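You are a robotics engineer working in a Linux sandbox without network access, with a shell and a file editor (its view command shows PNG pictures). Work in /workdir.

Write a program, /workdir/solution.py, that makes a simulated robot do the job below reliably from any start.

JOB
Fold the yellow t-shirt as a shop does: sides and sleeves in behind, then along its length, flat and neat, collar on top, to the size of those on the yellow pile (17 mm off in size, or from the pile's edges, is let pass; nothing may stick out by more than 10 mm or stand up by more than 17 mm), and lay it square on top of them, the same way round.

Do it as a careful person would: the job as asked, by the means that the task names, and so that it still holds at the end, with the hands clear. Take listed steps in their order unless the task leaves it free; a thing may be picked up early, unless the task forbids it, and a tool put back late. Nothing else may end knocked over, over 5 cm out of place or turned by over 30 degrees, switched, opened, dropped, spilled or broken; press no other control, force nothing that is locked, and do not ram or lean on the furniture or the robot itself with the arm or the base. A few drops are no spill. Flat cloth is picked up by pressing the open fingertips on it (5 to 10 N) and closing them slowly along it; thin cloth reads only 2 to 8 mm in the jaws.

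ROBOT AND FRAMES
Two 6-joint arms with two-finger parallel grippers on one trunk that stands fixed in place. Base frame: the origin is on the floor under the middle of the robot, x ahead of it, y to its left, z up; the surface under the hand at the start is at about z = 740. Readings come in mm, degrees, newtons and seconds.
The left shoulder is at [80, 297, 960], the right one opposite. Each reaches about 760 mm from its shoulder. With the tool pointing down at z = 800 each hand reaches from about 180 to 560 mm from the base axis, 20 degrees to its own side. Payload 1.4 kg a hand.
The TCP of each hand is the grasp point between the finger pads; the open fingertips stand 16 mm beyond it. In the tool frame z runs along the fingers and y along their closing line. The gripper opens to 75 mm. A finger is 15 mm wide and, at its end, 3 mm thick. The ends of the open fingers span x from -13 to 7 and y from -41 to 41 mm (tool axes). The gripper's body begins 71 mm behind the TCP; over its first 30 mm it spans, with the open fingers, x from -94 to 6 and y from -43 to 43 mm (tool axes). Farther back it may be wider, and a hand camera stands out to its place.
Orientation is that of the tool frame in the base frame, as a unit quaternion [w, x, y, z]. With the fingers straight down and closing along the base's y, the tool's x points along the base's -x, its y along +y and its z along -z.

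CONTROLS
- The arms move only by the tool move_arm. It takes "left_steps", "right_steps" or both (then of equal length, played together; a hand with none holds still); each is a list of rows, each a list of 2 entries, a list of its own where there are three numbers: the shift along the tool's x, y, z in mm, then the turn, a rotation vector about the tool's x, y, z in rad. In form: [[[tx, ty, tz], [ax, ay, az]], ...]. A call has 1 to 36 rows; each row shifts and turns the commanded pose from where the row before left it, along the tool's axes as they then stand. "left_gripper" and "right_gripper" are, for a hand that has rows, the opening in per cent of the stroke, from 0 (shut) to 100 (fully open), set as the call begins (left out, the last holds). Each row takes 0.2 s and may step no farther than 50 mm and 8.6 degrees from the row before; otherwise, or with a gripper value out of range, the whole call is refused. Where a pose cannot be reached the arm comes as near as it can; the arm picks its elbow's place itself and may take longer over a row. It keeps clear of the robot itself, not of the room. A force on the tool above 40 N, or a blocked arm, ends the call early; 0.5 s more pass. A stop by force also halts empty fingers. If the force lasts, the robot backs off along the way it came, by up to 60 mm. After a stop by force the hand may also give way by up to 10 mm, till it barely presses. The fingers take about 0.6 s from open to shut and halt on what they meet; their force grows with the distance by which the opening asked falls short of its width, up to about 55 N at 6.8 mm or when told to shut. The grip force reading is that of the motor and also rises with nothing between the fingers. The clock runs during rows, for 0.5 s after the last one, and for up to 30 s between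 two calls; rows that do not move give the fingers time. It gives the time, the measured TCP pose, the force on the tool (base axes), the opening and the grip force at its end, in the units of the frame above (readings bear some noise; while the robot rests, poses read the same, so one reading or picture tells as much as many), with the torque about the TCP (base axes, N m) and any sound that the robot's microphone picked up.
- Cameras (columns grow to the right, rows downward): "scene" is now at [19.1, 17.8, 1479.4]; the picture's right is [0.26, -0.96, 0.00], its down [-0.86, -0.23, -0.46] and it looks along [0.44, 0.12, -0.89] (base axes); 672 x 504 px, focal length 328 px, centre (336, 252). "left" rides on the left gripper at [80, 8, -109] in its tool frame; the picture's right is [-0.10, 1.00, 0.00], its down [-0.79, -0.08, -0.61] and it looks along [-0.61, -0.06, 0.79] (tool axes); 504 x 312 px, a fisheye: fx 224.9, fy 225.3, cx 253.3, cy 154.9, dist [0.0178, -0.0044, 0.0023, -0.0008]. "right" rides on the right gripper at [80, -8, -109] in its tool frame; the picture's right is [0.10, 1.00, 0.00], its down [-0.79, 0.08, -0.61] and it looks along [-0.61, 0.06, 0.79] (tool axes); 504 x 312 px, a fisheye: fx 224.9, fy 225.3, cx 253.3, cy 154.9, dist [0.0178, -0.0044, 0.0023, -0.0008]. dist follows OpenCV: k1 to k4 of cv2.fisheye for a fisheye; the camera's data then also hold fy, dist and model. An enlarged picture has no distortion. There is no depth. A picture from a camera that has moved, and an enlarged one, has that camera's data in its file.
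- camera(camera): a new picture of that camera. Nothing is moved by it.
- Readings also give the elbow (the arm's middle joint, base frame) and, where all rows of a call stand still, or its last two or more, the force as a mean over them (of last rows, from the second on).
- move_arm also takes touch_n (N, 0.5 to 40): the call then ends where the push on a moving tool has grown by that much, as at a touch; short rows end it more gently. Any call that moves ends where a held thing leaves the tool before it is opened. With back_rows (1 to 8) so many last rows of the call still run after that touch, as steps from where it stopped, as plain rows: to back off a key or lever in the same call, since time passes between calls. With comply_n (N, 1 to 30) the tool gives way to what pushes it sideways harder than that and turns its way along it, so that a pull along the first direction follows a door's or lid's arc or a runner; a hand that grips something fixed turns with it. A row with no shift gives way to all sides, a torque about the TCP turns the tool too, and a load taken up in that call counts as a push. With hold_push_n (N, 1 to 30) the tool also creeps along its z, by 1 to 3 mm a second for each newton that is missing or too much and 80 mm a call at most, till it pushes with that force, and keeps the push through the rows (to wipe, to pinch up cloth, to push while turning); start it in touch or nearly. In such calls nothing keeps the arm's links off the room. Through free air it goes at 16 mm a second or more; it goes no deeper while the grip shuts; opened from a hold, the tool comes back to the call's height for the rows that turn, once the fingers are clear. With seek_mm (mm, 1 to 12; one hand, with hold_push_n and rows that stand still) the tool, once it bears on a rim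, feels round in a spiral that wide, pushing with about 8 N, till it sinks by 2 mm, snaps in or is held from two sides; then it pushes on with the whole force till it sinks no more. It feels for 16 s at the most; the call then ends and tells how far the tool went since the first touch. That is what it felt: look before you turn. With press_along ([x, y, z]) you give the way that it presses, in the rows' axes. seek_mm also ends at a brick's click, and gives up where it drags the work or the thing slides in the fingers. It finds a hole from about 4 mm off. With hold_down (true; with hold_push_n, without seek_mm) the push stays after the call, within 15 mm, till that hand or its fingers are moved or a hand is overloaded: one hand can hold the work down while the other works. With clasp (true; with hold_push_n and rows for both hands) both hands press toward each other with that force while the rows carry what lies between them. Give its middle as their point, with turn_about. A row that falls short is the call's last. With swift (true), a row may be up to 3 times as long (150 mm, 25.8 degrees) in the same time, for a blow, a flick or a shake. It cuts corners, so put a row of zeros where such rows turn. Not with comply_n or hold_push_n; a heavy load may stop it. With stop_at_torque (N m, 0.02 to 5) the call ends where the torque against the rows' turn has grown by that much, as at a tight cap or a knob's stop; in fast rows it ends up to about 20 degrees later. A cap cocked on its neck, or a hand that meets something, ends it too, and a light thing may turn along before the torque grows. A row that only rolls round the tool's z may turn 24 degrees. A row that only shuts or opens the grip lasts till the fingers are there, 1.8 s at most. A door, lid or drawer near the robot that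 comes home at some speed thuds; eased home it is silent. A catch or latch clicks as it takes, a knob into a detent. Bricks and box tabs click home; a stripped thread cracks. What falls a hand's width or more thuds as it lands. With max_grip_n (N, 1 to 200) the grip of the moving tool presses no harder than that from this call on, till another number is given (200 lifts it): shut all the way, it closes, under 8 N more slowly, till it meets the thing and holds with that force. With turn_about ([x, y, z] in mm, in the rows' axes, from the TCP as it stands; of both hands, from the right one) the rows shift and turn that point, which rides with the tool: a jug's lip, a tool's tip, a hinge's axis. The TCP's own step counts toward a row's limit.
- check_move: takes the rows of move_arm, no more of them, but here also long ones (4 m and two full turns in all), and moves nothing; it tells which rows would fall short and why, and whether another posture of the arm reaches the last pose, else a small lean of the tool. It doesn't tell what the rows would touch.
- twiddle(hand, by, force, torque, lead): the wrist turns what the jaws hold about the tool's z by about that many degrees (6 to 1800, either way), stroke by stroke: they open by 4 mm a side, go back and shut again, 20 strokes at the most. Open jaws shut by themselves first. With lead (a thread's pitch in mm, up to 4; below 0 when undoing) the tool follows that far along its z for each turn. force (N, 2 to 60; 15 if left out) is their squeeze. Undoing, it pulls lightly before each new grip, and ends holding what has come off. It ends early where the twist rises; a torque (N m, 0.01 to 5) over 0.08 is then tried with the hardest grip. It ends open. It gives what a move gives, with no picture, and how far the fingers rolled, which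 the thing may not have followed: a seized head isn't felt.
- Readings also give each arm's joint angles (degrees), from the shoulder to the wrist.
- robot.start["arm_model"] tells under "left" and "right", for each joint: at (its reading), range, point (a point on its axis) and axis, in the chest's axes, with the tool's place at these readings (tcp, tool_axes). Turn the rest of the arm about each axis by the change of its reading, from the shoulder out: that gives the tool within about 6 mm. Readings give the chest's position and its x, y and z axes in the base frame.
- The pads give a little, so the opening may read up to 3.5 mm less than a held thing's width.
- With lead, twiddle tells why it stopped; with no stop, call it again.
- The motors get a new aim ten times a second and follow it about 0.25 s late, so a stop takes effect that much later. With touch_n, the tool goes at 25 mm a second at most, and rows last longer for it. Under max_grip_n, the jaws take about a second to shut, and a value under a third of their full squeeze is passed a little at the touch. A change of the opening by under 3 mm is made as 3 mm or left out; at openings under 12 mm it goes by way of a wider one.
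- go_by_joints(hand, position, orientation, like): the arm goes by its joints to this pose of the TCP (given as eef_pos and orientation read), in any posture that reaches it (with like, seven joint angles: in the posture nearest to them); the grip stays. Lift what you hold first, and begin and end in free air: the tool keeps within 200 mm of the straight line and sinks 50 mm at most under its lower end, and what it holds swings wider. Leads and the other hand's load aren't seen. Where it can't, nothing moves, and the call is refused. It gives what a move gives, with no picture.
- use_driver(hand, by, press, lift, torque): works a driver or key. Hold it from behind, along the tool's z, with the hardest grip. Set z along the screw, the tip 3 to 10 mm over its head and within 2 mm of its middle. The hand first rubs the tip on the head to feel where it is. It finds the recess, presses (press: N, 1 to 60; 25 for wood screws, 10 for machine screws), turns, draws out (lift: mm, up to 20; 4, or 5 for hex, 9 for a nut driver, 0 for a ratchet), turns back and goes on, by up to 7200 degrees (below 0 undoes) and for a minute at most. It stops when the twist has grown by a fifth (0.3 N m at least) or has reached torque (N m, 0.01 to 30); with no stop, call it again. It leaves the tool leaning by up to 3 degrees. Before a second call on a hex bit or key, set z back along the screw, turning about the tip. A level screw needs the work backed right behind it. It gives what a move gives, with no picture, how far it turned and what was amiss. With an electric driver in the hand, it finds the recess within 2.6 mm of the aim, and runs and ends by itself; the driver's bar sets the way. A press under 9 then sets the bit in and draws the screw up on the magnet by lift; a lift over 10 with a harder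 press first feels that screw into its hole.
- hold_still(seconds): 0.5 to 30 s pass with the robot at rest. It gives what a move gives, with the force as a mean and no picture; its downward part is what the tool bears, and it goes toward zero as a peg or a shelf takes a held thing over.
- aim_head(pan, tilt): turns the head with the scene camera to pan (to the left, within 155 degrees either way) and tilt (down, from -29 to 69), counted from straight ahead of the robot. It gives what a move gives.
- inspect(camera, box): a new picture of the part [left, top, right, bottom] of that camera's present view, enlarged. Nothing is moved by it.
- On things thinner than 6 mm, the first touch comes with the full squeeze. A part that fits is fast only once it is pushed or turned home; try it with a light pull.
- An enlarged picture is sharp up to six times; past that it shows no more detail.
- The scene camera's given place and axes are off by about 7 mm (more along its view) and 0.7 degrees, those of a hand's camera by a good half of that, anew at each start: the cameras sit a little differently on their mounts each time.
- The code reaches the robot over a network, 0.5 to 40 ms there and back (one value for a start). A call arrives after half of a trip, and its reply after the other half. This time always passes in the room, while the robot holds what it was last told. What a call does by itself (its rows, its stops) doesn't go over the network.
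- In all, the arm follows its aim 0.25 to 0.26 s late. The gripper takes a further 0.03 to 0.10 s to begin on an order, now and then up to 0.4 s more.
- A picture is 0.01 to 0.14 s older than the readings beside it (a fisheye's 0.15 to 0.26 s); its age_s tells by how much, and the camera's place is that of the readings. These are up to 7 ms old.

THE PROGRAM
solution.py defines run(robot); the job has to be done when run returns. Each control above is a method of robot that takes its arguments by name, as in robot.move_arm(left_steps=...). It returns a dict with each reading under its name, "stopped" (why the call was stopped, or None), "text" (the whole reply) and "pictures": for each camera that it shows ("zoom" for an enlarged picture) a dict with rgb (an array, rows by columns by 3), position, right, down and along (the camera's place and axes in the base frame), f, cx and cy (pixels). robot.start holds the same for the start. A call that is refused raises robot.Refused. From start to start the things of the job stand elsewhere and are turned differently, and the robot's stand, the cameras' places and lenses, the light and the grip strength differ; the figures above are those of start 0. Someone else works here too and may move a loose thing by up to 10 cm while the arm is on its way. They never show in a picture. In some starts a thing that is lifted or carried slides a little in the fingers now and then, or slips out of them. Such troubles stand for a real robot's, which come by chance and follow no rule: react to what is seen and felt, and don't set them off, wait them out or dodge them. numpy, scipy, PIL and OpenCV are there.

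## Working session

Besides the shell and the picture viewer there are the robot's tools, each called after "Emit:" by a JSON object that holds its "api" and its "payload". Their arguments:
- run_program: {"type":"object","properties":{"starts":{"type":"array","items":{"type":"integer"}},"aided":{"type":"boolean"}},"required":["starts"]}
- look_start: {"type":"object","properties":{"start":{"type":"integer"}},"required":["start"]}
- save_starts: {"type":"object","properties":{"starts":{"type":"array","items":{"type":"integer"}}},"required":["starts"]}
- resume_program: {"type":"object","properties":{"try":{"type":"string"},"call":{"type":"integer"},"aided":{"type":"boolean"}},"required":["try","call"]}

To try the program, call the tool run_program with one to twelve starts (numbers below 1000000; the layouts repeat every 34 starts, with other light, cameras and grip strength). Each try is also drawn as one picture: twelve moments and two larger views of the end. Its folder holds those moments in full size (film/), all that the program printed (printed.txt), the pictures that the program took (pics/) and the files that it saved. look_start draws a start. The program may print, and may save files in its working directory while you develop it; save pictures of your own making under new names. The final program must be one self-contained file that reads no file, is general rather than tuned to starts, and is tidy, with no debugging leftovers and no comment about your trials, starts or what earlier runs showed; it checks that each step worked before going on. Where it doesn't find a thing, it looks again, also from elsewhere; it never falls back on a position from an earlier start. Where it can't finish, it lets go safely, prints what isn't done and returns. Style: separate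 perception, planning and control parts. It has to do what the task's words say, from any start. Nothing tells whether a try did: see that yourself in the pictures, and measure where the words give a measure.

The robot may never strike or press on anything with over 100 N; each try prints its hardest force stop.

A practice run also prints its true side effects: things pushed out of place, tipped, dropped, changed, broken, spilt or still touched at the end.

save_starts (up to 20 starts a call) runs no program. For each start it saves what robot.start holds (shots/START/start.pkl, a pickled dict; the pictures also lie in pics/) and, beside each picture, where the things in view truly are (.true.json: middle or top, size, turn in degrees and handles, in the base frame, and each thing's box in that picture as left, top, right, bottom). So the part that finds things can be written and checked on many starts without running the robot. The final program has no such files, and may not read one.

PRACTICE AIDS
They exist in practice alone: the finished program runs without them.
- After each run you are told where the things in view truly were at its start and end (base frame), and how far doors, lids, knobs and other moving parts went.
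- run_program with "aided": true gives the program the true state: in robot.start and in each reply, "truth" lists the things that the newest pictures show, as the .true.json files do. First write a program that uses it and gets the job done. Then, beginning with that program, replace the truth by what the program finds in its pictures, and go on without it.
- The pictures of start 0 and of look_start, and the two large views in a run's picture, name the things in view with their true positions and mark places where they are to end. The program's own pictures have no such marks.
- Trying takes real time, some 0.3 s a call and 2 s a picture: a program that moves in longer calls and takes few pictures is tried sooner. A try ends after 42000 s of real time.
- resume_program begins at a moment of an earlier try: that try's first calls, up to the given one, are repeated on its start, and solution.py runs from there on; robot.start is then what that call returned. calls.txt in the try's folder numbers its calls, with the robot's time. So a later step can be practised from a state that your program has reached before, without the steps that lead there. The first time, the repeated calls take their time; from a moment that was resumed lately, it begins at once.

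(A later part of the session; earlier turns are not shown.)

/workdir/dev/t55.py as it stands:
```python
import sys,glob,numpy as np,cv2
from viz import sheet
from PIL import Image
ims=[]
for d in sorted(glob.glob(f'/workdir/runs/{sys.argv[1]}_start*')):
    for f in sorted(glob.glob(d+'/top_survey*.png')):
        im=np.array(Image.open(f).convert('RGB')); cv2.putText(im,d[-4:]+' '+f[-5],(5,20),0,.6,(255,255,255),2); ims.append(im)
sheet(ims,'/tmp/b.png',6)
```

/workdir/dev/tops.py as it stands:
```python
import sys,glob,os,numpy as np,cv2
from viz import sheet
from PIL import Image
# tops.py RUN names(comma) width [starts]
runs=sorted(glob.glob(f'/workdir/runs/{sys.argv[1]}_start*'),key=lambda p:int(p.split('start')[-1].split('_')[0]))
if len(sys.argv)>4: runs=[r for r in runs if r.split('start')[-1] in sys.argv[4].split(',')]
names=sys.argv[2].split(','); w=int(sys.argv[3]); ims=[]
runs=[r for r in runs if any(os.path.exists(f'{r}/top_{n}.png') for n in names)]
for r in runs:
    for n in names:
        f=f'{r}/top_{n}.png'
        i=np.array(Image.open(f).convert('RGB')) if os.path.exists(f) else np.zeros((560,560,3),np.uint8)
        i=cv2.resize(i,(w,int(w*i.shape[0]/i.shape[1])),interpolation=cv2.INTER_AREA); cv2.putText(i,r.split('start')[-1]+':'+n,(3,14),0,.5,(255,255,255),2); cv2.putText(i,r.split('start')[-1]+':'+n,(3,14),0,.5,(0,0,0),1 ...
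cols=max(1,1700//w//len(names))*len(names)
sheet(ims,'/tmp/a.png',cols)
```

Emit:
{"api": "run_program", "payload": {"starts": [2366,2370,2376,2378,2400,2404,2410,2412,2351,2359,2363,2373], "aided": true}}

```text
start 2366: the program ran to its end; ended at 252 s after 181 calls; force stops 0; side effects: none; picture: runs/035_start2366/film.png
truly, at the start (base frame, mm): yellow t-shirt middle [522.0, 41.0, 742.0], its own corners (two of the hem, then the upper outer ends) [[256.0, 145.0, 742.0], [339.0, -178.0, 742.0], [695.0, -175.0, 743.0], [571.0, 314.0, 743.0]], the middle of its top edge [718.0, 91.0, 742.0], 100% lying open; folded yellow t-shirt middle [526.0, -349.0, 771.0], turned -106.0 degrees
truly, at the end (base frame, mm): yellow t-shirt middle [515.0, -338.0, 795.0], its own corners (two of the hem, then the upper outer ends) [[599.0, -342.0, 790.0], [573.0, -402.0, 795.0], [570.0, -305.0, 811.0], [513.0, -259.0, 797.0]], the middle of its top edge [629.0, -376.0, 783.0], 27% lying open

start 2370: the program ran to its end; ended at 285 s after 208 calls; force stops 0; side effects: none; picture: runs/035_start2370/film.png
truly, at the start (base frame, mm): yellow t-shirt middle [518.0, 116.0, 742.0], its own corners (two of the hem, then the upper outer ends) [[264.0, 245.0, 742.0], [314.0, -84.0, 742.0], [670.0, -116.0, 743.0], [593.0, 383.0, 743.0]], the middle of its top edge [719.0, 147.0, 742.0], 100% lying open; folded yellow t-shirt middle [535.0, -418.0, 771.0], turned -115.0 degrees
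truly, at the end (base frame, mm): yellow t-shirt middle [530.0, -411.0, 795.0], its own corners (two of the hem, then the upper outer ends) [[619.0, -406.0, 797.0], [585.0, -488.0, 790.0], [580.0, -394.0, 806.0], [545.0, -322.0, 803.0]], the middle of its top edge [627.0, -472.0, 783.0], 28% lying open

start 2376: the program ran to its end; ended at 246 s after 177 calls; force stops 0; side effects: none; picture: runs/035_start2376/film.png
truly, at the start (base frame, mm): yellow t-shirt middle [510.0, 132.0, 742.0], its own corners (two of the hem, then the upper outer ends) [[265.0, 277.0, 742.0], [294.0, -54.0, 742.0], [646.0, -110.0, 743.0], [602.0, 393.0, 743.0]], the middle of its top edge [712.0, 149.0, 742.0], 100% lying open; folded yellow t-shirt middle [484.0, -344.0, 771.0], turned -110.0 degrees; folded yellow t-shirt middle [493.0, -341.0, 750.0], turned -113.0 degrees
truly, at the end (base frame, mm): yellow t-shirt middle [475.0, -331.0, 794.0], its own corners (two of the hem, then the upper outer ends) [[558.0, -319.0, 799.0], [530.0, -390.0, 788.0], [528.0, -307.0, 809.0], [489.0, -272.0, 792.0]], the middle of its top edge [591.0, -368.0, 783.0], 29% lying open

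start 2378: the program ran to its end; ended at 241 s after 172 calls; force stops 0; side effects: none; picture: runs/035_start2378/film.png
truly, at the start (base frame, mm): yellow t-shirt middle [504.0, 61.0, 742.0], its own corners (two of the hem, then the upper outer ends) [[228.0, 133.0, 742.0], [348.0, -177.0, 742.0], [702.0, -133.0, 743.0], [520.0, 338.0, 743.0]], the middle of its top edge [693.0, 135.0, 742.0], 100% lying open; folded yellow t-shirt middle [452.0, -307.0, 771.0], turned -102.0 degrees; folded yellow t-shirt middle [462.0, -308.0, 750.0], turned -104.0 degrees
truly, at the end (base frame, mm): yellow t-shirt middle [436.0, -286.0, 793.0], its own corners (two of the hem, then the upper outer ends) [[509.0, -246.0, 790.0], [501.0, -335.0, 789.0], [483.0, -234.0, 807.0], [466.0, -297.0, 787.0]], the middle of its top edge [558.0, -305.0, 783.0], 29% lying open

start 2400: the program ran to its end; ended at 368 s after 277 calls; force stops 0; side effects: none; picture: runs/035_start2400/film.png
truly, at the start (base frame, mm): yellow t-shirt middle [522.0, 41.0, 742.0], its own corners (two of the hem, then the upper outer ends) [[256.0, 145.0, 742.0], [339.0, -178.0, 742.0], [695.0, -176.0, 743.0], [571.0, 313.0, 743.0]], the middle of its top edge [719.0, 91.0, 742.0], 100% lying open; folded yellow t-shirt middle [526.0, -349.0, 771.0], turned -106.0 degrees
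truly, at the end (base frame, mm): yellow t-shirt middle [512.0, -304.0, 791.0], its own corners (two of the hem, then the upper outer ends) [[601.0, -261.0, 787.0], [584.0, -338.0, 792.0], [555.0, -258.0, 796.0], [527.0, -308.0, 789.0]], the middle of its top edge [629.0, -302.0, 783.0], 28% lying open
Looking again: the cloth can't be taken up.
Looking again: the cloth can't be taken up.
Looking again: the cloth can't be taken up.
Looking again: the cloth can't be taken up.
Not done: the shirt is folded and on the pile, but not square on it (an edge lies 37 mm off).

start 2404: the program ran to its end; ended at 236 s after 169 calls; force stops 0; side effects: none; picture: runs/035_start2404/film.png
truly, at the start (base frame, mm): yellow t-shirt middle [518.0, 116.0, 742.0], its own corners (two of the hem, then the upper outer ends) [[264.0, 245.0, 742.0], [314.0, -84.0, 742.0], [670.0, -116.0, 743.0], [593.0, 383.0, 743.0]], the middle of its top edge [719.0, 147.0, 742.0], 100% lying open; folded yellow t-shirt middle [535.0, -418.0, 771.0], turned -115.0 degrees; folded yellow t-shirt middle [544.0, -414.0, 750.0], turned -118.0 degrees
truly, at the end (base frame, mm): yellow t-shirt middle [528.0, -391.0, 794.0], its own corners (two of the hem, then the upper outer ends) [[612.0, -362.0, 793.0], [600.0, -433.0, 793.0], [573.0, -373.0, 804.0], [552.0, -376.0, 787.0]], the middle of its top edge [629.0, -457.0, 787.0], 29% lying open

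start 2410: the program ran to its end; ended at 243 s after 170 calls; force stops 0; side effects: none; picture: runs/035_start2410/film.png
truly, at the start (base frame, mm): yellow t-shirt middle [510.0, 132.0, 742.0], its own corners (two of the hem, then the upper outer ends) [[265.0, 277.0, 742.0], [294.0, -54.0, 742.0], [646.0, -110.0, 743.0], [602.0, 393.0, 743.0]], the middle of its top edge [712.0, 149.0, 742.0], 100% lying open; folded yellow t-shirt middle [484.0, -344.0, 771.0], turned -110.0 degrees; folded yellow t-shirt middle [493.0, -341.0, 750.0], turned -113.0 degrees
truly, at the end (base frame, mm): yellow t-shirt middle [470.0, -329.0, 794.0], its own corners (two of the hem, then the upper outer ends) [[543.0, -309.0, 790.0], [517.0, -384.0, 789.0], [527.0, -314.0, 805.0], [513.0, -258.0, 790.0]], the middle of its top edge [568.0, -404.0, 783.0], 30% lying open

start 2412: the program ran to its end; ended at 277 s after 192 calls; force stops 0; side effects: none; picture: runs/035_start2412/film.png
truly, at the start (base frame, mm): yellow t-shirt middle [504.0, 61.0, 742.0], its own corners (two of the hem, then the upper outer ends) [[228.0, 133.0, 742.0], [348.0, -177.0, 742.0], [702.0, -133.0, 743.0], [520.0, 338.0, 743.0]], the middle of its top edge [693.0, 135.0, 742.0], 100% lying open; folded yellow t-shirt middle [452.0, -307.0, 771.0], turned -102.0 degrees; folded yellow t-shirt middle [462.0, -308.0, 750.0], turned -104.0 degrees
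truly, at the end (base frame, mm): yellow t-shirt middle [440.0, -302.0, 795.0], its own corners (two of the hem, then the upper outer ends) [[527.0, -282.0, 789.0], [492.0, -350.0, 791.0], [508.0, -273.0, 805.0], [464.0, -249.0, 793.0]], the middle of its top edge [558.0, -334.0, 783.0], 27% lying open
Not done: the shirt is on the pile, but hasn't the pile's size (it measures 224 by 171 mm).

start 2351: the program ran to its end; ended at 240 s after 178 calls; force stops 0; side effects: none; picture: runs/035_start2351/film.png
truly, at the start (base frame, mm): yellow t-shirt middle [453.0, -51.0, 742.0], its own corners (two of the hem, then the upper outer ends) [[182.0, 38.0, 742.0], [282.0, -280.0, 742.0], [637.0, -257.0, 742.0], [486.0, 224.0, 743.0]], the middle of its top edge [646.0, 10.0, 742.0], 100% lying open; folded yellow t-shirt middle [370.0, -526.0, 771.0], turned -108.0 degrees; folded yellow t-shirt middle [379.0, -524.0, 750.0], turned -110.0 degrees
truly, at the end (base frame, mm): yellow t-shirt middle [360.0, -517.0, 793.0], its own corners (two of the hem, then the upper outer ends) [[446.0, -500.0, 791.0], [412.0, -581.0, 791.0], [419.0, -484.0, 804.0], [388.0, -522.0, 787.0]], the middle of its top edge [475.0, -555.0, 783.0], 30% lying open; folded yellow t-shirt middle [370.0, -526.0, 771.0], turned -108.0 degrees; folded yellow t-shirt middle [379.0, -524.0, 750.0], turned -110.0 degrees

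start 2359: the program ran to its end; ended at 241 s after 172 calls; force stops 0; side effects: none; picture: runs/035_start2359/film.png
truly, at the start (base frame, mm): yellow t-shirt middle [472.0, 158.0, 742.0], its own corners (two of the hem, then the upper outer ends) [[190.0, 202.0, 742.0], [340.0, -95.0, 742.0], [688.0, -15.0, 743.0], [459.0, 435.0, 743.0]], the middle of its top edge [652.0, 250.0, 742.0], 100% lying open; folded yellow t-shirt middle [319.0, -362.0, 771.0], turned -92.0 degrees; folded yellow t-shirt middle [329.0, -361.0, 750.0], turned -95.0 degrees
truly, at the end (base frame, mm): yellow t-shirt middle [310.0, -353.0, 794.0], its own corners (two of the hem, then the upper outer ends) [[396.0, -310.0, 791.0], [373.0, -391.0, 794.0], [362.0, -316.0, 803.0], [325.0, -324.0, 789.0]], the middle of its top edge [425.0, -368.0, 783.0], 29% lying open; folded yellow t-shirt middle [319.0, -362.0, 771.0], turned -92.0 degrees; folded yellow t-shirt middle [329.0, -361.0, 750.0], turned -95.0 degrees

start 2363: the program ran to its end; ended at 244 s after 180 calls; force stops 0; side effects: none; picture: runs/035_start2363/film.png
truly, at the start (base frame, mm): yellow t-shirt middle [470.0, -78.0, 742.0], its own corners (two of the hem, then the upper outer ends) [[292.0, 145.0, 742.0], [202.0, -176.0, 742.0], [513.0, -352.0, 743.0], [648.0, 135.0, 743.0]], the middle of its top edge [665.0, -132.0, 742.0], 100% lying open; folded yellow t-shirt middle [371.0, -486.0, 771.0], turned -62.0 degrees; folded yellow t-shirt middle [377.0, -481.0, 750.0], turned -65.0 degrees
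truly, at the end (base frame, mm): yellow t-shirt middle [353.0, -482.0, 795.0], its own corners (two of the hem, then the upper outer ends) [[413.0, -433.0, 790.0], [439.0, -467.0, 790.0], [358.0, -414.0, 815.0], [333.0, -416.0, 795.0]], the middle of its top edge [460.0, -443.0, 783.0], 27% lying open; folded yellow t-shirt middle [371.0, -486.0, 771.0], turned -62.0 degrees; folded yellow t-shirt middle [377.0, -481.0, 750.0], turned -65.0 degrees
Looking again: the cloth can't be taken up.

start 2373: the program ran to its end; ended at 234 s after 173 calls; force stops 0; side effects: none; picture: runs/035_start2373/film.png
truly, at the start (base frame, mm): yellow t-shirt middle [541.0, -84.0, 742.0], its own corners (two of the hem, then the upper outer ends) [[292.0, 55.0, 742.0], [330.0, -276.0, 742.0], [683.0, -322.0, 743.0], [627.0, 179.0, 743.0]], the middle of its top edge [743.0, -62.0, 742.0], 100% lying open; folded yellow t-shirt middle [406.0, -446.0, 771.0], turned -90.0 degrees; folded yellow t-shirt middle [416.0, -443.0, 750.0], turned -92.0 degrees
truly, at the end (base frame, mm): yellow t-shirt middle [398.0, -436.0, 795.0], its own corners (two of the hem, then the upper outer ends) [[486.0, -391.0, 794.0], [471.0, -477.0, 793.0], [440.0, -388.0, 807.0], [409.0, -405.0, 796.0]], the middle of its top edge [509.0, -449.0, 783.0], 27% lying open; folded yellow t-shirt middle [407.0, -446.0, 771.0], turned -90.0 degrees; folded yellow t-shirt middle [416.0, -443.0, 750.0], turned -92.0 degrees
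```

```bash
cd /workdir/dev; cp f1.py f1_035.py; cp f3.py f3_035.py; cp f4.py f4_035.py; cp f5.py f5_035.py; python3 ends.py 035; for d in /workdir/runs/035_*; do echo "== $d"; grep -E "PLAN|SURVEY|NUDGE|MISSED|OVERHANG|^folded:" $d/log.txt | cut -c1-230; done
```

```text
== 035_start2351
   table top 39 mid 13 end 233 width 188
   table top 37 mid 13 end 228 width 191
   top 33 mid 11 c [-12.   5.] corners (-103,-90,11) (102,-93,0) (89,101,15) (-111,95,6) neck [109.   5.] 1 | survey [3, 0, -1] slab [0. 0.] 0
== 035_start2359
   table top 42 mid 14 end 234 width 182
   table top 46 mid 14 end 231 width 190
   top 39 mid 12 c [-9.  9.] corners (-115,-72,15) (88,-100,6) (108,80,19) (-105,99,11) neck [106.  -2.] 1 | survey [7, 1, -1] slab [0. 0.] 0
== 035_start2363
   table top 44 mid 15 end 232 width 178
   table top 43 mid 14 end 228 width 186
   table top 43 mid 14 end 228 width 184
   top 42 mid 13 c [-14.  12.] corners (-101,-83,14) (90,-85,0) (82,105,20) (-109,92,22) neck [99. -4.] 1 | survey [-3, 1, -1] slab [0. 0.] 0
== 035_start2366
   table top 42 mid 14 end 234 width 186
   table top 42 mid 14 end 241 width 184
   top 37 mid 10 c [-23.  43.] corners (-91,-69,20) (108,-12,0) (58,150,-10) (-131,99,6) neck [96. 72.] 1 | survey [-19, 34, 19] slab [ 0. -1.] -1
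   top 43 mid 14 c [-10.  15.] corners (-107,-70,16) (100,-81,6) (100,86,31) (-99,102,21) neck [109.   6.] 1 | survey [3, 4, -8] slab [-1. -1.] -1
   top 43 mid 13 c [-13.   9.] corners (-105,-84,13) (102,-82,5) (94,87,32) (-108,89,20) neck [107.   6.] 1 | survey [-3, -1, -3] slab [-1. -1.] -1
== 035_start2370
   table top 46 mid 15 end 223 width 180
   table top 44 mid 15 end 224 width 177
   top 38 mid 13 c [-25.  28.] corners (-93,-78,23) (105,-45,7) (55,131,14) (-131,94,1) neck [86. 43.] 1 | survey [-21, 23, 18] slab [ 0. -1.] 0
   top 43 mid 13 c [-7. 10.] corners (-85,-89,7) (122,-71,7) (77,105,22) (-114,85,30) neck [106.  13.] 1 | survey [1, 10, 13] slab [-1. -0.] 0
   top 44 mid 13 c [-7.  5.] corners (-87,-90,5) (112,-86,8) (65,110,-8) (-109,87,30) neck [107.  -5.] 1 | survey [1, 4, 13] slab [-1. -0.] 0
   top 44 mid 13 c [-5.  1.] corners (-89,-90,5) (116,-85,9) (70,105,-2) (-104,86,32) neck [108. -12.] 1 | survey [4, -1, 13] slab [-1. -0.] 0
   top 47 mid 13 c [-7.  5.] corners (-94,-87,6) (108,-91,16) (69,107,-3) (-100,82,26) neck [107. -10.] 1 | survey [-2, 4, 8] slab [-1. -0.] 0
== 035_start2373
   table top 39 mid 14 end 220 width 186
   table top 38 mid 14 end 222 width 188
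   top 41 mid 13 c [-14.  18.] corners (-110,-70,29) (91,-76,1) (87,109,21) (-102,112,11) neck [98.  4.] 1 | survey [-7, 14, -3] slab [0. 0.] 0
   top 41 mid 13 c [-9. 10.] corners (-99,-84,25) (95,-85,2) (89,102,23) (-101,103,18) neck [102.  -3.] 1 | survey [0, 5, -2] slab [1. 0.] 0
== 035_start2376
   table top 49 mid 14 end 228 width 190
   table top 44 mid 14 end 228 width 189
   top 36 mid 11 c [-15.  26.] corners (-85,-83,19) (122,-41,4) (63,136,7) (-130,86,15) neck [106.  57.] 1 | survey [-7, 22, 17] slab [0. 0.] 0
   top 36 mid 12 c [-13.   9.] corners (-103,-86,16) (106,-84,3) (87,99,22) (-111,95,13) neck [109.  14.] 1 | survey [-3, 5, 2] slab [0. 0.] 0
== 035_start2378
   table top 51 mid 15 end 238 width 182
   table top 44 mid 14 end 240 width 186
   top 38 mid 10 c [-25.  26.] corners (-95,-84,12) (109,-43,2) (59,125,13) (-139,93,7) neck [98. 44.] 1 | survey [-11, 16, 6] slab [0. 0.] 0
   top 34 mid 11 c [-20.  17.] corners (-98,-87,9) (109,-66,4) (70,111,12) (-132,93,12) neck [103.  24.] 1 | survey [-8, 8, -2] slab [0. 0.] 0
== 035_start2400
   table top 38 mid 13 end 227 width 190
   table top 37 mid 13 end 230 width 190
   top 38 mid 8 c [-28.  40.] corners (-91,-79,7) (106,-1,15) (27,152,-40) (-149,92,-7) neck [82. 82.] 2 | survey [-20, 30, 14] slab [0. 0.] 0
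   top 32 mid 8 c [-28.  40.] corners (-90,-79,6) (108,-9,1) (31,148,-36) (-148,93,-1) neck [84. 78.] 2 | survey [-16, 17, 1] slab [0. 0.] 0
   top 30 mid 7 c [-28.  40.] corners (-91,-78,6) (108,-7,1) (30,149,-35) (-149,91,1) neck [83. 80.] 2 | survey [-11, 16, 2] slab [ 1. -1.] 0
   top 31 mid 8 c [-26.  36.] corners (-93,-79,5) (109,-18,1) (36,145,-27) (-146,91,6) neck [87. 70.] 1 | survey [-7, 18, 0] slab [1. 2.] 1
   top 32 mid 9 c [-26.  31.] corners (-86,-84,1) (111,-25,0) (38,142,-3) (-141,86,7) neck [86. 64.] 1 | survey [-15, 25, 10] slab [1. 9.] 1
== 035_start2404
   table top 50 mid 15 end 232 width 183
   table top 46 mid 14 end 239 width 184
   top 33 mid 11 c [-25.  32.] corners (-95,-81,16) (100,-39,10) (51,141,5) (-140,92,2) neck [90. 45.] 2 | survey [-17, 33, 16] slab [0. 0.] 0
   top 46 mid 12 c [-18.  22.] corners (-97,-85,10) (93,-76,8) (64,115,10) (-123,97,6) neck [102.   4.] 5 | survey [0, 11, 2] slab [0. 0.] 0
== 035_start2410
   table top 45 mid 14 end 227 width 181
   table top 40 mid 13 end 232 width 181
   top 38 mid 10 c [-23.  36.] corners (-94,-81,17) (105,-41,8) (55,140,5) (-133,102,2) neck [96. 46.] 1 | survey [-19, 34, 18] slab [-1. -1.] -1
   top 38 mid 12 c [-18.  10.] corners (-109,-84,12) (77,-101,0) (88,82,27) (-106,107,9) neck [100. -25.] 1 | survey [-5, 4, -4] slab [-1. -1.] -1
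== 035_start2412
   table top 43 mid 15 end 226 width 170
   table top 40 mid 14 end 224 width 171
   top 34 mid 10 c [-21.  38.] corners (-93,-71,13) (115,-29,1) (46,147,3) (-133,97,12) neck [98. 69.] 1 | survey [-18, 35, 17] slab [ 0. -1.] 0
   top 37 mid 13 c [-2.  9.] corners (-97,-77,12) (124,-61,15) (91,93,25) (-95,94,15) neck [118.   6.] 0 | survey [15, 5, 0] slab [ 0. -1.] 0
   top 39 mid 13 c [-13.   3.] corners (-109,-82,24) (111,-73,13) (84,84,25) (-103,90,12) neck [109.  -3.] 1 | survey [0, 3, 1] slab [ 0. -1.] 0
== /workdir/runs/035_start2351
  MISSED ['left']
  MISSED ['left']
folded: at [313.8   2.3] 23.2 shift [18.1  5.5] -1.0 left [95. 94. 93. 95. 94. 94. 94. 97. 99.] right [-94. -94. -93. -95. -95. -94. -95. -96. -83.] end 233 width 188 [179. 225. 229. 235. 223. 217. 211. 209. 218. 229.]
PLAN Slide {'skew': 0, 'at': 127.6, 'wanted': 127.6, 'reaches': array([602.1, 534.7]), 'cost': 0.3, 'miss': -0.8, 'slip': array([-23.7, -18.3, -12.7,  -8.9,  -6.4,  -3.4]), 'bows': array([-15.,   0.]), 'reach': 534.7} to [ 628.2 -
folded: at [ 527.5 -367.4] 2.8 shift [11.6  9.2] -4.6 left [98. 96. 96. 96. 96. 94. 92. 95. 97.] right [-94. -98. -95. -95. -94. -94. -94. -96. -93.] end 228 width 191 [210. 220. 220. 223. 215. 210. 207. 208. 222. 226.]
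PLAN Tow {'skew': 0, 'cost': -6.3} to [ 351.1 -520.5] -18
SURVEY (array([3.3, 0.3]), -0.8607225721414977) misfit [4.1 1.3]
OVERHANG 0
== /workdir/runs/035_start2359
  MISSED ['left']
folded: at [305.9  17.5] 22.1 shift [21.1  8.7] -2.7 left [88. 91. 90. 91. 91. 91. 93. 92. 90.] right [-89. -89. -90. -91. -91. -91. -91. -92. -90.] end 234 width 182 [212. 216. 226. 220. 215. 213. 212. 214. 230. 235.]
PLAN Slide {'skew': 0, 'at': 125.1, 'wanted': 125.1, 'reaches': array([530.2, 458.7]), 'cost': 0.3, 'miss': -0.8, 'slip': array([-23.7, -18.3, -12.7,  -8.9,  -6.4,  -3.4]), 'bows': array([-15.,   0.]), 'reach': 458.7} to [ 542.2 -
folded: at [ 453.4 -182.2] 25.4 shift [  9.  -17.9] 3.4 left [92. 93. 94. 94. 95. 96. 97. 97. 88.] right [-86. -93. -94. -95. -95. -97. -96. -98. -95.] end 231 width 190 [209. 217. 224. 213. 210. 209. 210. 214. 228. 229.]
PLAN Tow {'skew': 0, 'cost': -5.5} to [ 312.5 -348.5] -3
SURVEY (array([7.2, 0.8]), -0.9131989939046434) misfit [8.1 1.9]
OVERHANG 0
== /workdir/runs/035_start2363
folded: at [329.4  -3. ] 24.7 shift [31.4 -4.4] 3.4 left [91. 89. 89. 90. 88. 87. 86. 87. 92.] right [-91. -91. -88. -89. -89. -89. -87. -86. -88.] end 232 width 178 [216. 227. 233. 218. 213. 212. 214. 226. 222. 219.]
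PLAN Slide {'skew': 0, 'at': 62.9, 'wanted': 62.9, 'reaches': array([415.1, 417.6]), 'cost': 0.3, 'miss': -0.8, 'slip': array([-23.7, -18.3, -12.7,  -8.9,  -6.4,  -3.4]), 'bows': array([-15.,   0.]), 'reach': 417.6} to [ 459.8 -18
folded: at [ 403.3 -280.6] 55.7 shift [  3.  -12.9] 3.4 left [92. 94. 95. 95. 91. 91. 91. 94. 91.] right [-77. -94. -99. -95. -87. -90. -91. -94. -95.] end 228 width 186 [212. 221. 229. 219. 216. 214. 217. 227. 221. 215.]
PLAN Tow {'skew': 0, 'cost': -5.8} to [ 373.7 -493.3] 27
  MISSED ['right']
  MISSED ['right']
folded: at [ 400.4 -277.8] 53.8 shift [0.7 4. ] -1.9 left [89. 90. 92. 93. 90. 92. 93. 94. 92.] right [-89. -91. -90. -90. -95. -93. -92. -93. -94.] end 228 width 184 [210. 222. 229. 220. 216. 214. 215. 217. 219. 214.]
PLAN Tow {'skew': 0, 'cost': -9.9} to [ 373.7 -493.3] 27
SURVEY (array([-3.2,  0.7]), -1.4671893013809267) misfit [4.6 2.5]
OVERHANG 0
== /workdir/runs/035_start2366
folded: at [322.7  13.1] 24.2 shift [27.   8.7] -1.4 left [90. 91. 91. 91. 94. 94. 93. 93. 96.] right [-87. -90. -91. -94. -94. -94. -94. -93. -71.] end 234 width 186 [184. 219. 234. 234. 221. 215. 210. 208. 209. 223.]
PLAN Slide {'skew': 13, 'at': 160.0, 'wanted': 181.2, 'reaches': array([660.4, 552.3]), 'cost': 9.4, 'miss': 2.1, 'slip': array([ 30.6,  34.5,  28.3,  15.6,  -3.5, -24.7]), 'bows': array([-14.4, -86.3]), 'reach': 552.3} to [ 684. 
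folded: at [ 569.  -171.2] -3.8 shift [  1.  -29.8] 10.2 left [88. 92. 91. 91. 92. 94. 94. 91. 92.] right [-84. -92. -92. -92. -92. -92. -84. -95. -90.] end 241 width 184 [187. 239. 239. 238. 223. 218. 214. 213. 214. 228.]
PLAN Tow {'skew': 13, 'cost': -2.5} to [ 530.2 -334.1] -4
SURVEY (array([-19. ,  34.4]), 18.566142169500665) misfit [37.4 56.6]
NUDGE side -1 at [170.  -83.1] by (array([ -0.2, -47. ]), -18.097502380937158)
SURVEY (array([3.4, 4.5]), -7.836921472290925) misfit [11.2 13.9]
NUDGE side -1 at [ 50.  -76.1] by (array([  0.5, -13. ]), 4.44042291226387)
SURVEY (array([-3.4, -0.7]), -3.3611193356947524) misfit [6.7 4.8]
OVERHANG 0
== /workdir/runs/035_start2370
folded: at [322.3   9.3] 23.9 shift [26.6  6.6] -0.1 left [92. 92. 90. 89. 89. 89. 89. 90. 91.] right [-91. -91. -89. -90. -90. -90. -89. -90. -80.] end 223 width 180 [183. 224. 219. 211. 203. 197. 198. 202. 216. 213.]
PLAN Slide {'skew': 13, 'at': 160.0, 'wanted': 177.4, 'reaches': array([664.6, 557. ]), 'cost': 9.8, 'miss': 2.1, 'slip': array([ 30.6,  34.5,  28.3,  15.6,  -3.5, -24.7]), 'bows': array([-14.4, -86.3]), 'reach': 557.0} to [ 701.2
folded: at [ 594.7 -225.5] -17.2 shift [  3.4 -16.6] 5.5 left [87. 94. 90. 90. 87. 88. 88. 87. 86.] right [-93. -93. -90. -90. -89. -87. -85. -89. -83.] end 224 width 177 [183. 215. 222. 206. 200. 197. 195. 200. 222. 224.]
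PLAN Tow {'skew': 13, 'cost': -2.1} to [ 526.5 -392.9] -13
SURVEY (array([-20.6,  23.2]), 18.244647738307037) misfit [38.6 45.1]
NUDGE side -1 at [170.  -76.1] by (array([ 14. , -33.2]), -7.007274796668696)
SURVEY (array([ 1.1, 10.4]), 12.832446263470501) misfit [13.8 25.8]
NUDGE side -1 at [170.  -76.1] by (array([ -0.9, -17. ]), -6.230916022047694)
SURVEY (array([1.4, 3.5]), 13.189556213406405) misfit [14.5 19.3]
NUDGE side -1 at [170.  -76.1] by (array([-0.2, -9. ]), -2.0769720073492124)
SURVEY (array([ 4.5, -1.4]), 12.633946953194254) misfit [17.  16.6]
NUDGE side 1 at [50.  75.1] by (array([ 0.3, 11. ]), -3.330317184197895)
SURVEY (array([-1.9,  4.3]), 8.335564620776296) misfit [10.2 14.3]
OVERHANG 0
== /workdir/runs/035_start2373
folded: at [317.9  10.7] 25.4 shift [24.8  8. ] -1.1 left [94. 95. 94. 93. 93. 93. 92. 93. 93.] right [-94. -93. -94. -94. -94. -93. -92. -93. -86.] end 220 width 186 [209. 220. 222. 210. 208. 208. 210. 214. 206. 203.]
PLAN Slide {'skew': 0, 'at': 129.1, 'wanted': 129.1, 'reaches': array([589.3, 516.8]), 'cost': 0.4, 'miss': 1.0, 'slip': array([  8.7,   0.1,  -6. , -10.9, -14.2, -15.1]), 'bows': array([-60., -40.]), 'reach': 516.8} to [ 613.6 -2
folded: at [ 511.4 -230.1] 16.8 shift [6.2 5.4] -1.6 left [92. 94. 95. 95. 95. 93. 92. 94. 96.] right [-91. -94. -95. -95. -96. -94. -93. -94. -94.] end 222 width 188 [218. 220. 219. 210. 208. 209. 214. 214. 216. 213.]
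PLAN Tow {'skew': 0, 'cost': -6.2} to [ 412.6 -451.4] -2
SURVEY (array([-6.8, 13.7]), -2.53175432778815) misfit [ 9.3 16.8]
NUDGE side -1 at [145.  -77.1] by (array([  9.6, -17.5]), 0.0)
SURVEY (array([-0.4,  5.1]), -2.1202181065897605) misfit [2.5 7.7]
OVERHANG 0
== /workdir/runs/035_start2376
folded: at [308.1  11. ] 20.3 shift [19.7 12.2] -4.8 left [91. 95. 96. 95. 96. 96. 94. 91. 91.] right [-91. -95. -96. -96. -95. -95. -92. -93. -78.] end 228 width 190 [179. 221. 219. 228. 219. 214. 209. 223. 222. 220.]
PLAN Slide {'skew': 13, 'at': 160.0, 'wanted': 176.3, 'reaches': array([643.6, 533.5]), 'cost': 4.9, 'miss': 0.6, 'slip': array([28.2, 13.7,  2. , -5.7, -9.2, -9.4]), 'bows': array([-45., -20.]), 'reach': 533.5} to [ 658.1 -159.1]
folded: at [ 537.7 -149. ] -1.3 shift [-8.8 -5.2] 6.0 left [91. 95. 96. 96. 95. 96. 95. 91. 88.] right [-90. -97. -97. -95. -94. -95. -93. -94. -89.] end 228 width 189 [220. 220. 225. 222. 217. 213. 212. 212. 227. 226.]
PLAN Tow {'skew': 13, 'cost': -2.8} to [ 473.6 -319.8] -7
SURVEY (array([-7.2, 22.5]), 16.509240883272923) misfit [23.5 42.3]
NUDGE side -1 at [170.  -78.1] by (array([ -3.6, -30.8]), -13.500318047770008)
SURVEY (array([-2.6,  4.8]), 2.4065150421432406) misfit [5.  7.7]
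OVERHANG 0
== /workdir/runs/035_start2378
folded: at [314.9  17.9] 20.4 shift [28.4  9.7] -5.5 left [ 91.  89.  90.  90.  91.  91.  91.  92. 100.] right [-89. -91. -90. -90. -90. -90. -92. -94. -70.] end 238 width 182 [180. 197. 226. 236. 231. 218. 209. 218. 216. 207.]
PLAN Slide {'skew': 8, 'at': 160.0, 'wanted': 178.6, 'reaches': array([633.1, 523.5]), 'cost': 3.4, 'miss': -0.3, 'slip': array([19.1, 12.4,  6. , -0.5, -5.7, -9.7]), 'bows': array([-30., -30.]), 'reach': 523.5} to [ 636.5 -112.8]
folded: at [ 522.2 -116. ] -0.1 shift [ -1.8 -11.6] 4.1 left [90. 91. 92. 93. 93. 94. 92. 94. 98.] right [-90. -93. -92. -92. -93. -94. -94. -93. -76.] end 240 width 186 [182. 224. 232. 240. 224. 215. 210. 217. 228. 211.]
PLAN Tow {'skew': 8, 'cost': -4.6} to [ 444.6 -295.7] -4
SURVEY (array([-10.7,  16.3]), 5.882465387109647) misfit [16.6 23.4]
NUDGE side -1 at [170.  -78.1] by (array([ 10.2, -22.8]), -4.5208224494636795)
SURVEY (array([-8.2,  8.3]), -1.6312673830435926) misfit [ 9.8 10.3]
OVERHANG 0
== /workdir/runs/035_start2400
  MISSED ['left']
folded: at [317.    7.1] 25.6 shift [22.7  4.8] 2.1 left [93. 94. 94. 95. 96. 96. 97. 98. 99.] right [-92. -92. -94. -95. -97. -97. -97. -96. -76.] end 227 width 190 [179. 228. 225. 220. 203. 195. 194. 199. 205. 208.]
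PLAN Slide {'skew': 13, 'at': 160.0, 'wanted': 188.2, 'reaches': array([661. , 553.6]), 'cost': 9.7, 'miss': 2.1, 'slip': array([ 30.6,  34.5,  28.3,  15.6,  -3.5, -24.7]), 'bows': array([-14.4, -86.3]), 'reach': 553.6} to [ 682.3
folded: at [ 559.6 -136.3] -6.3 shift [-10.7 -14.9] 7.7 left [92. 92. 94. 94. 95. 96. 95. 96. 98.] right [-93. -93. -93. -94. -96. -96. -96. -96. -82.] end 230 width 190 [177. 230. 218. 212. 206. 201. 200. 202. 210. 211.]
PLAN Tow {'skew': 18, 'cost': -0.9} to [ 531.2 -306.1] 1
SURVEY (array([-19.7,  30.5]), 14.402824490493288) misfit [33.9 47.8]
NUDGE side -1 at [170.  -79.1] by (array([  8.3, -41.2]), -12.298240240929431)
  MISSED ['right']
  MISSED ['right']
SURVEY (array([-15.8,  17.4]), 1.1988827288575976) misfit [17.  18.8]
NUDGE side -1 at [165.  -80.1] by (array([ 19.2, -21.7]), 0.0)
  MISSED ['right']
  MISSED ['right']
SURVEY (array([-11.4,  15.6]), 2.0239920968537604) misfit [13.4 18. ]
NUDGE side -1 at [170.  -79.1] by (array([ 13.5, -19.9]), -2.1730040766208845)
  MISSED ['right']
  MISSED ['right']
SURVEY (array([-6.9, 18. ]), 0.018934834846618287) misfit [ 6.9 18.1]
NUDGE side -1 at [135.  -80.1] by (array([  8.6, -22.4]), 0.0)
  MISSED ['right']
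  MISSED ['right']
SURVEY (array([-15.2,  24.7]), 10.075314525209706) misfit [25.2 36.8]
OVERHANG 2097
== /workdir/runs/035_start2404
folded: at [319.8   6. ] 23.1 shift [27.5 10.9] -0.7 left [94. 95. 94. 93. 88. 90. 90. 90. 87.] right [-82. -96. -94. -92. -92. -91. -89. -91. -90.] end 232 width 183 [213. 219. 226. 227. 213. 205. 203. 205. 218. 212.]
PLAN Slide {'skew': 13, 'at': 160.0, 'wanted': 178.9, 'reaches': array([665.6, 557.7]), 'cost': 10.0, 'miss': 2.1, 'slip': array([ 30.6,  34.5,  28.3,  15.6,  -3.5, -24.7]), 'bows': array([-14.4, -86.3]), 'reach': 557.7} to [ 701.
folded: at [ 597.4 -208.9] -21.0 shift [ 2.  -3.4] 0.5 left [89. 95. 93. 94. 91. 91. 91. 91. 85.] right [-75. -95. -94. -92. -91. -91. -90. -92. -94.] end 239 width 184 [220. 232. 240. 212. 206. 205. 205. 224. 221. 229.]
PLAN Tow {'skew': 13, 'cost': -1.6} to [ 526.4 -389.2] -11
SURVEY (array([-16.9,  32.7]), 16.38826562866629) misfit [33.2 52.3]
NUDGE side -1 at [170.  -76.1] by (array([  8.3, -41.2]), -12.29824024092946)
SURVEY (array([-0.4, 11.2]), 1.5265969528892356) misfit [ 1.9 13. ]
OVERHANG 0
== /workdir/runs/035_start2410
folded: at [306.4   6.1] 29.3 shift [19.2  2.6] -0.3 left [93. 94. 92. 89. 89. 90. 90. 90. 84.] right [-93. -93. -92. -91. -89. -89. -88. -92. -92.] end 227 width 181 [207. 220. 219. 215. 211. 212. 212. 226. 224. 222.]
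PLAN Slide {'skew': 13, 'at': 160.0, 'wanted': 186.7, 'reaches': array([632.2, 527.3]), 'cost': 5.0, 'miss': -0.7, 'slip': array([11.7, 13.3, 11.9,  9.5,  6.5,  2.9]), 'bows': array([ 0. , -9.8]), 'reach': 527.3} to [ 660.  -159.3
folded: at [ 536.9 -134.7] -11.9 shift [-12.6 -15.6] 6.5 left [83. 95. 92. 91. 89. 89. 89. 89. 87.] right [-91. -92. -92. -92. -91. -89. -88. -89. -94.] end 232 width 181 [211. 222. 216. 213. 211. 212. 213. 226. 232. 230.]
PLAN Tow {'skew': 13, 'cost': -3.4} to [ 468.6 -296. ] -8
SURVEY (array([-18.6,  34.1]), 18.25994390836121) misfit [36.7 56. ]
NUDGE side -1 at [170.  -75.1] by (array([ -0.2, -47. ]), -18.097502380937158)
SURVEY (array([-5.2,  3.5]), -4.325025433896343) misfit [9.4 8.7]
OVERHANG 0
== /workdir/runs/035_start2412
  MISSED ['left']
folded: at [325.1   8.5] 25.3 shift [28.1  4. ] 1.1 left [87. 85. 86. 86. 85. 85. 86. 91. 98.] right [-81. -83. -85. -86. -87. -87. -87. -80. -79.] end 226 width 170 [156. 219. 219. 225. 220. 213. 209. 207. 209. 212.]
PLAN Slide {'skew': 8, 'at': 160.0, 'wanted': 167.8, 'reaches': array([633.5, 522.6]), 'cost': 3.0, 'miss': 0.9, 'slip': array([ 16.3,   8.9,   1.6,  -6.8, -13.9, -19.5]), 'bows': array([-45., -50.]), 'reach': 522.6} to [618.5 -83
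folded: at [501.8 -91. ] 6.5 shift [-4.9  3.9] 1.0 left [87. 86. 85. 86. 86. 84. 83. 88. 93.] right [-82. -85. -86. -85. -86. -86. -84. -85. -84.] end 224 width 171 [212. 217. 217. 219. 212. 208. 207. 206. 212. 212.]
PLAN Tow {'skew': 13, 'cost': -3.8} to [ 432.8 -272.1] 0
SURVEY (array([-18.4,  35.3]), 17.323257022319382) misfit [35.5 56. ]
NUDGE side -1 at [170.  -69.1] by (array([  8.6, -44.2]), -13.295394855058873)
SURVEY (array([14.9,  4.6]), -0.01662454935276969) misfit [14.9  4.6]
NUDGE side -1 at [ 50.  -71.1] by (array([-13.7, -13.2]), 0.0)
SURVEY (array([0.5, 2.6]), 1.3084456550239452) misfit [1.8 4.2]
OVERHANG 0
```

```bash
cd /workdir/dev; python3 t55.py 035; python3 tops.py 035 end1 330
```

```text
(no output)
```

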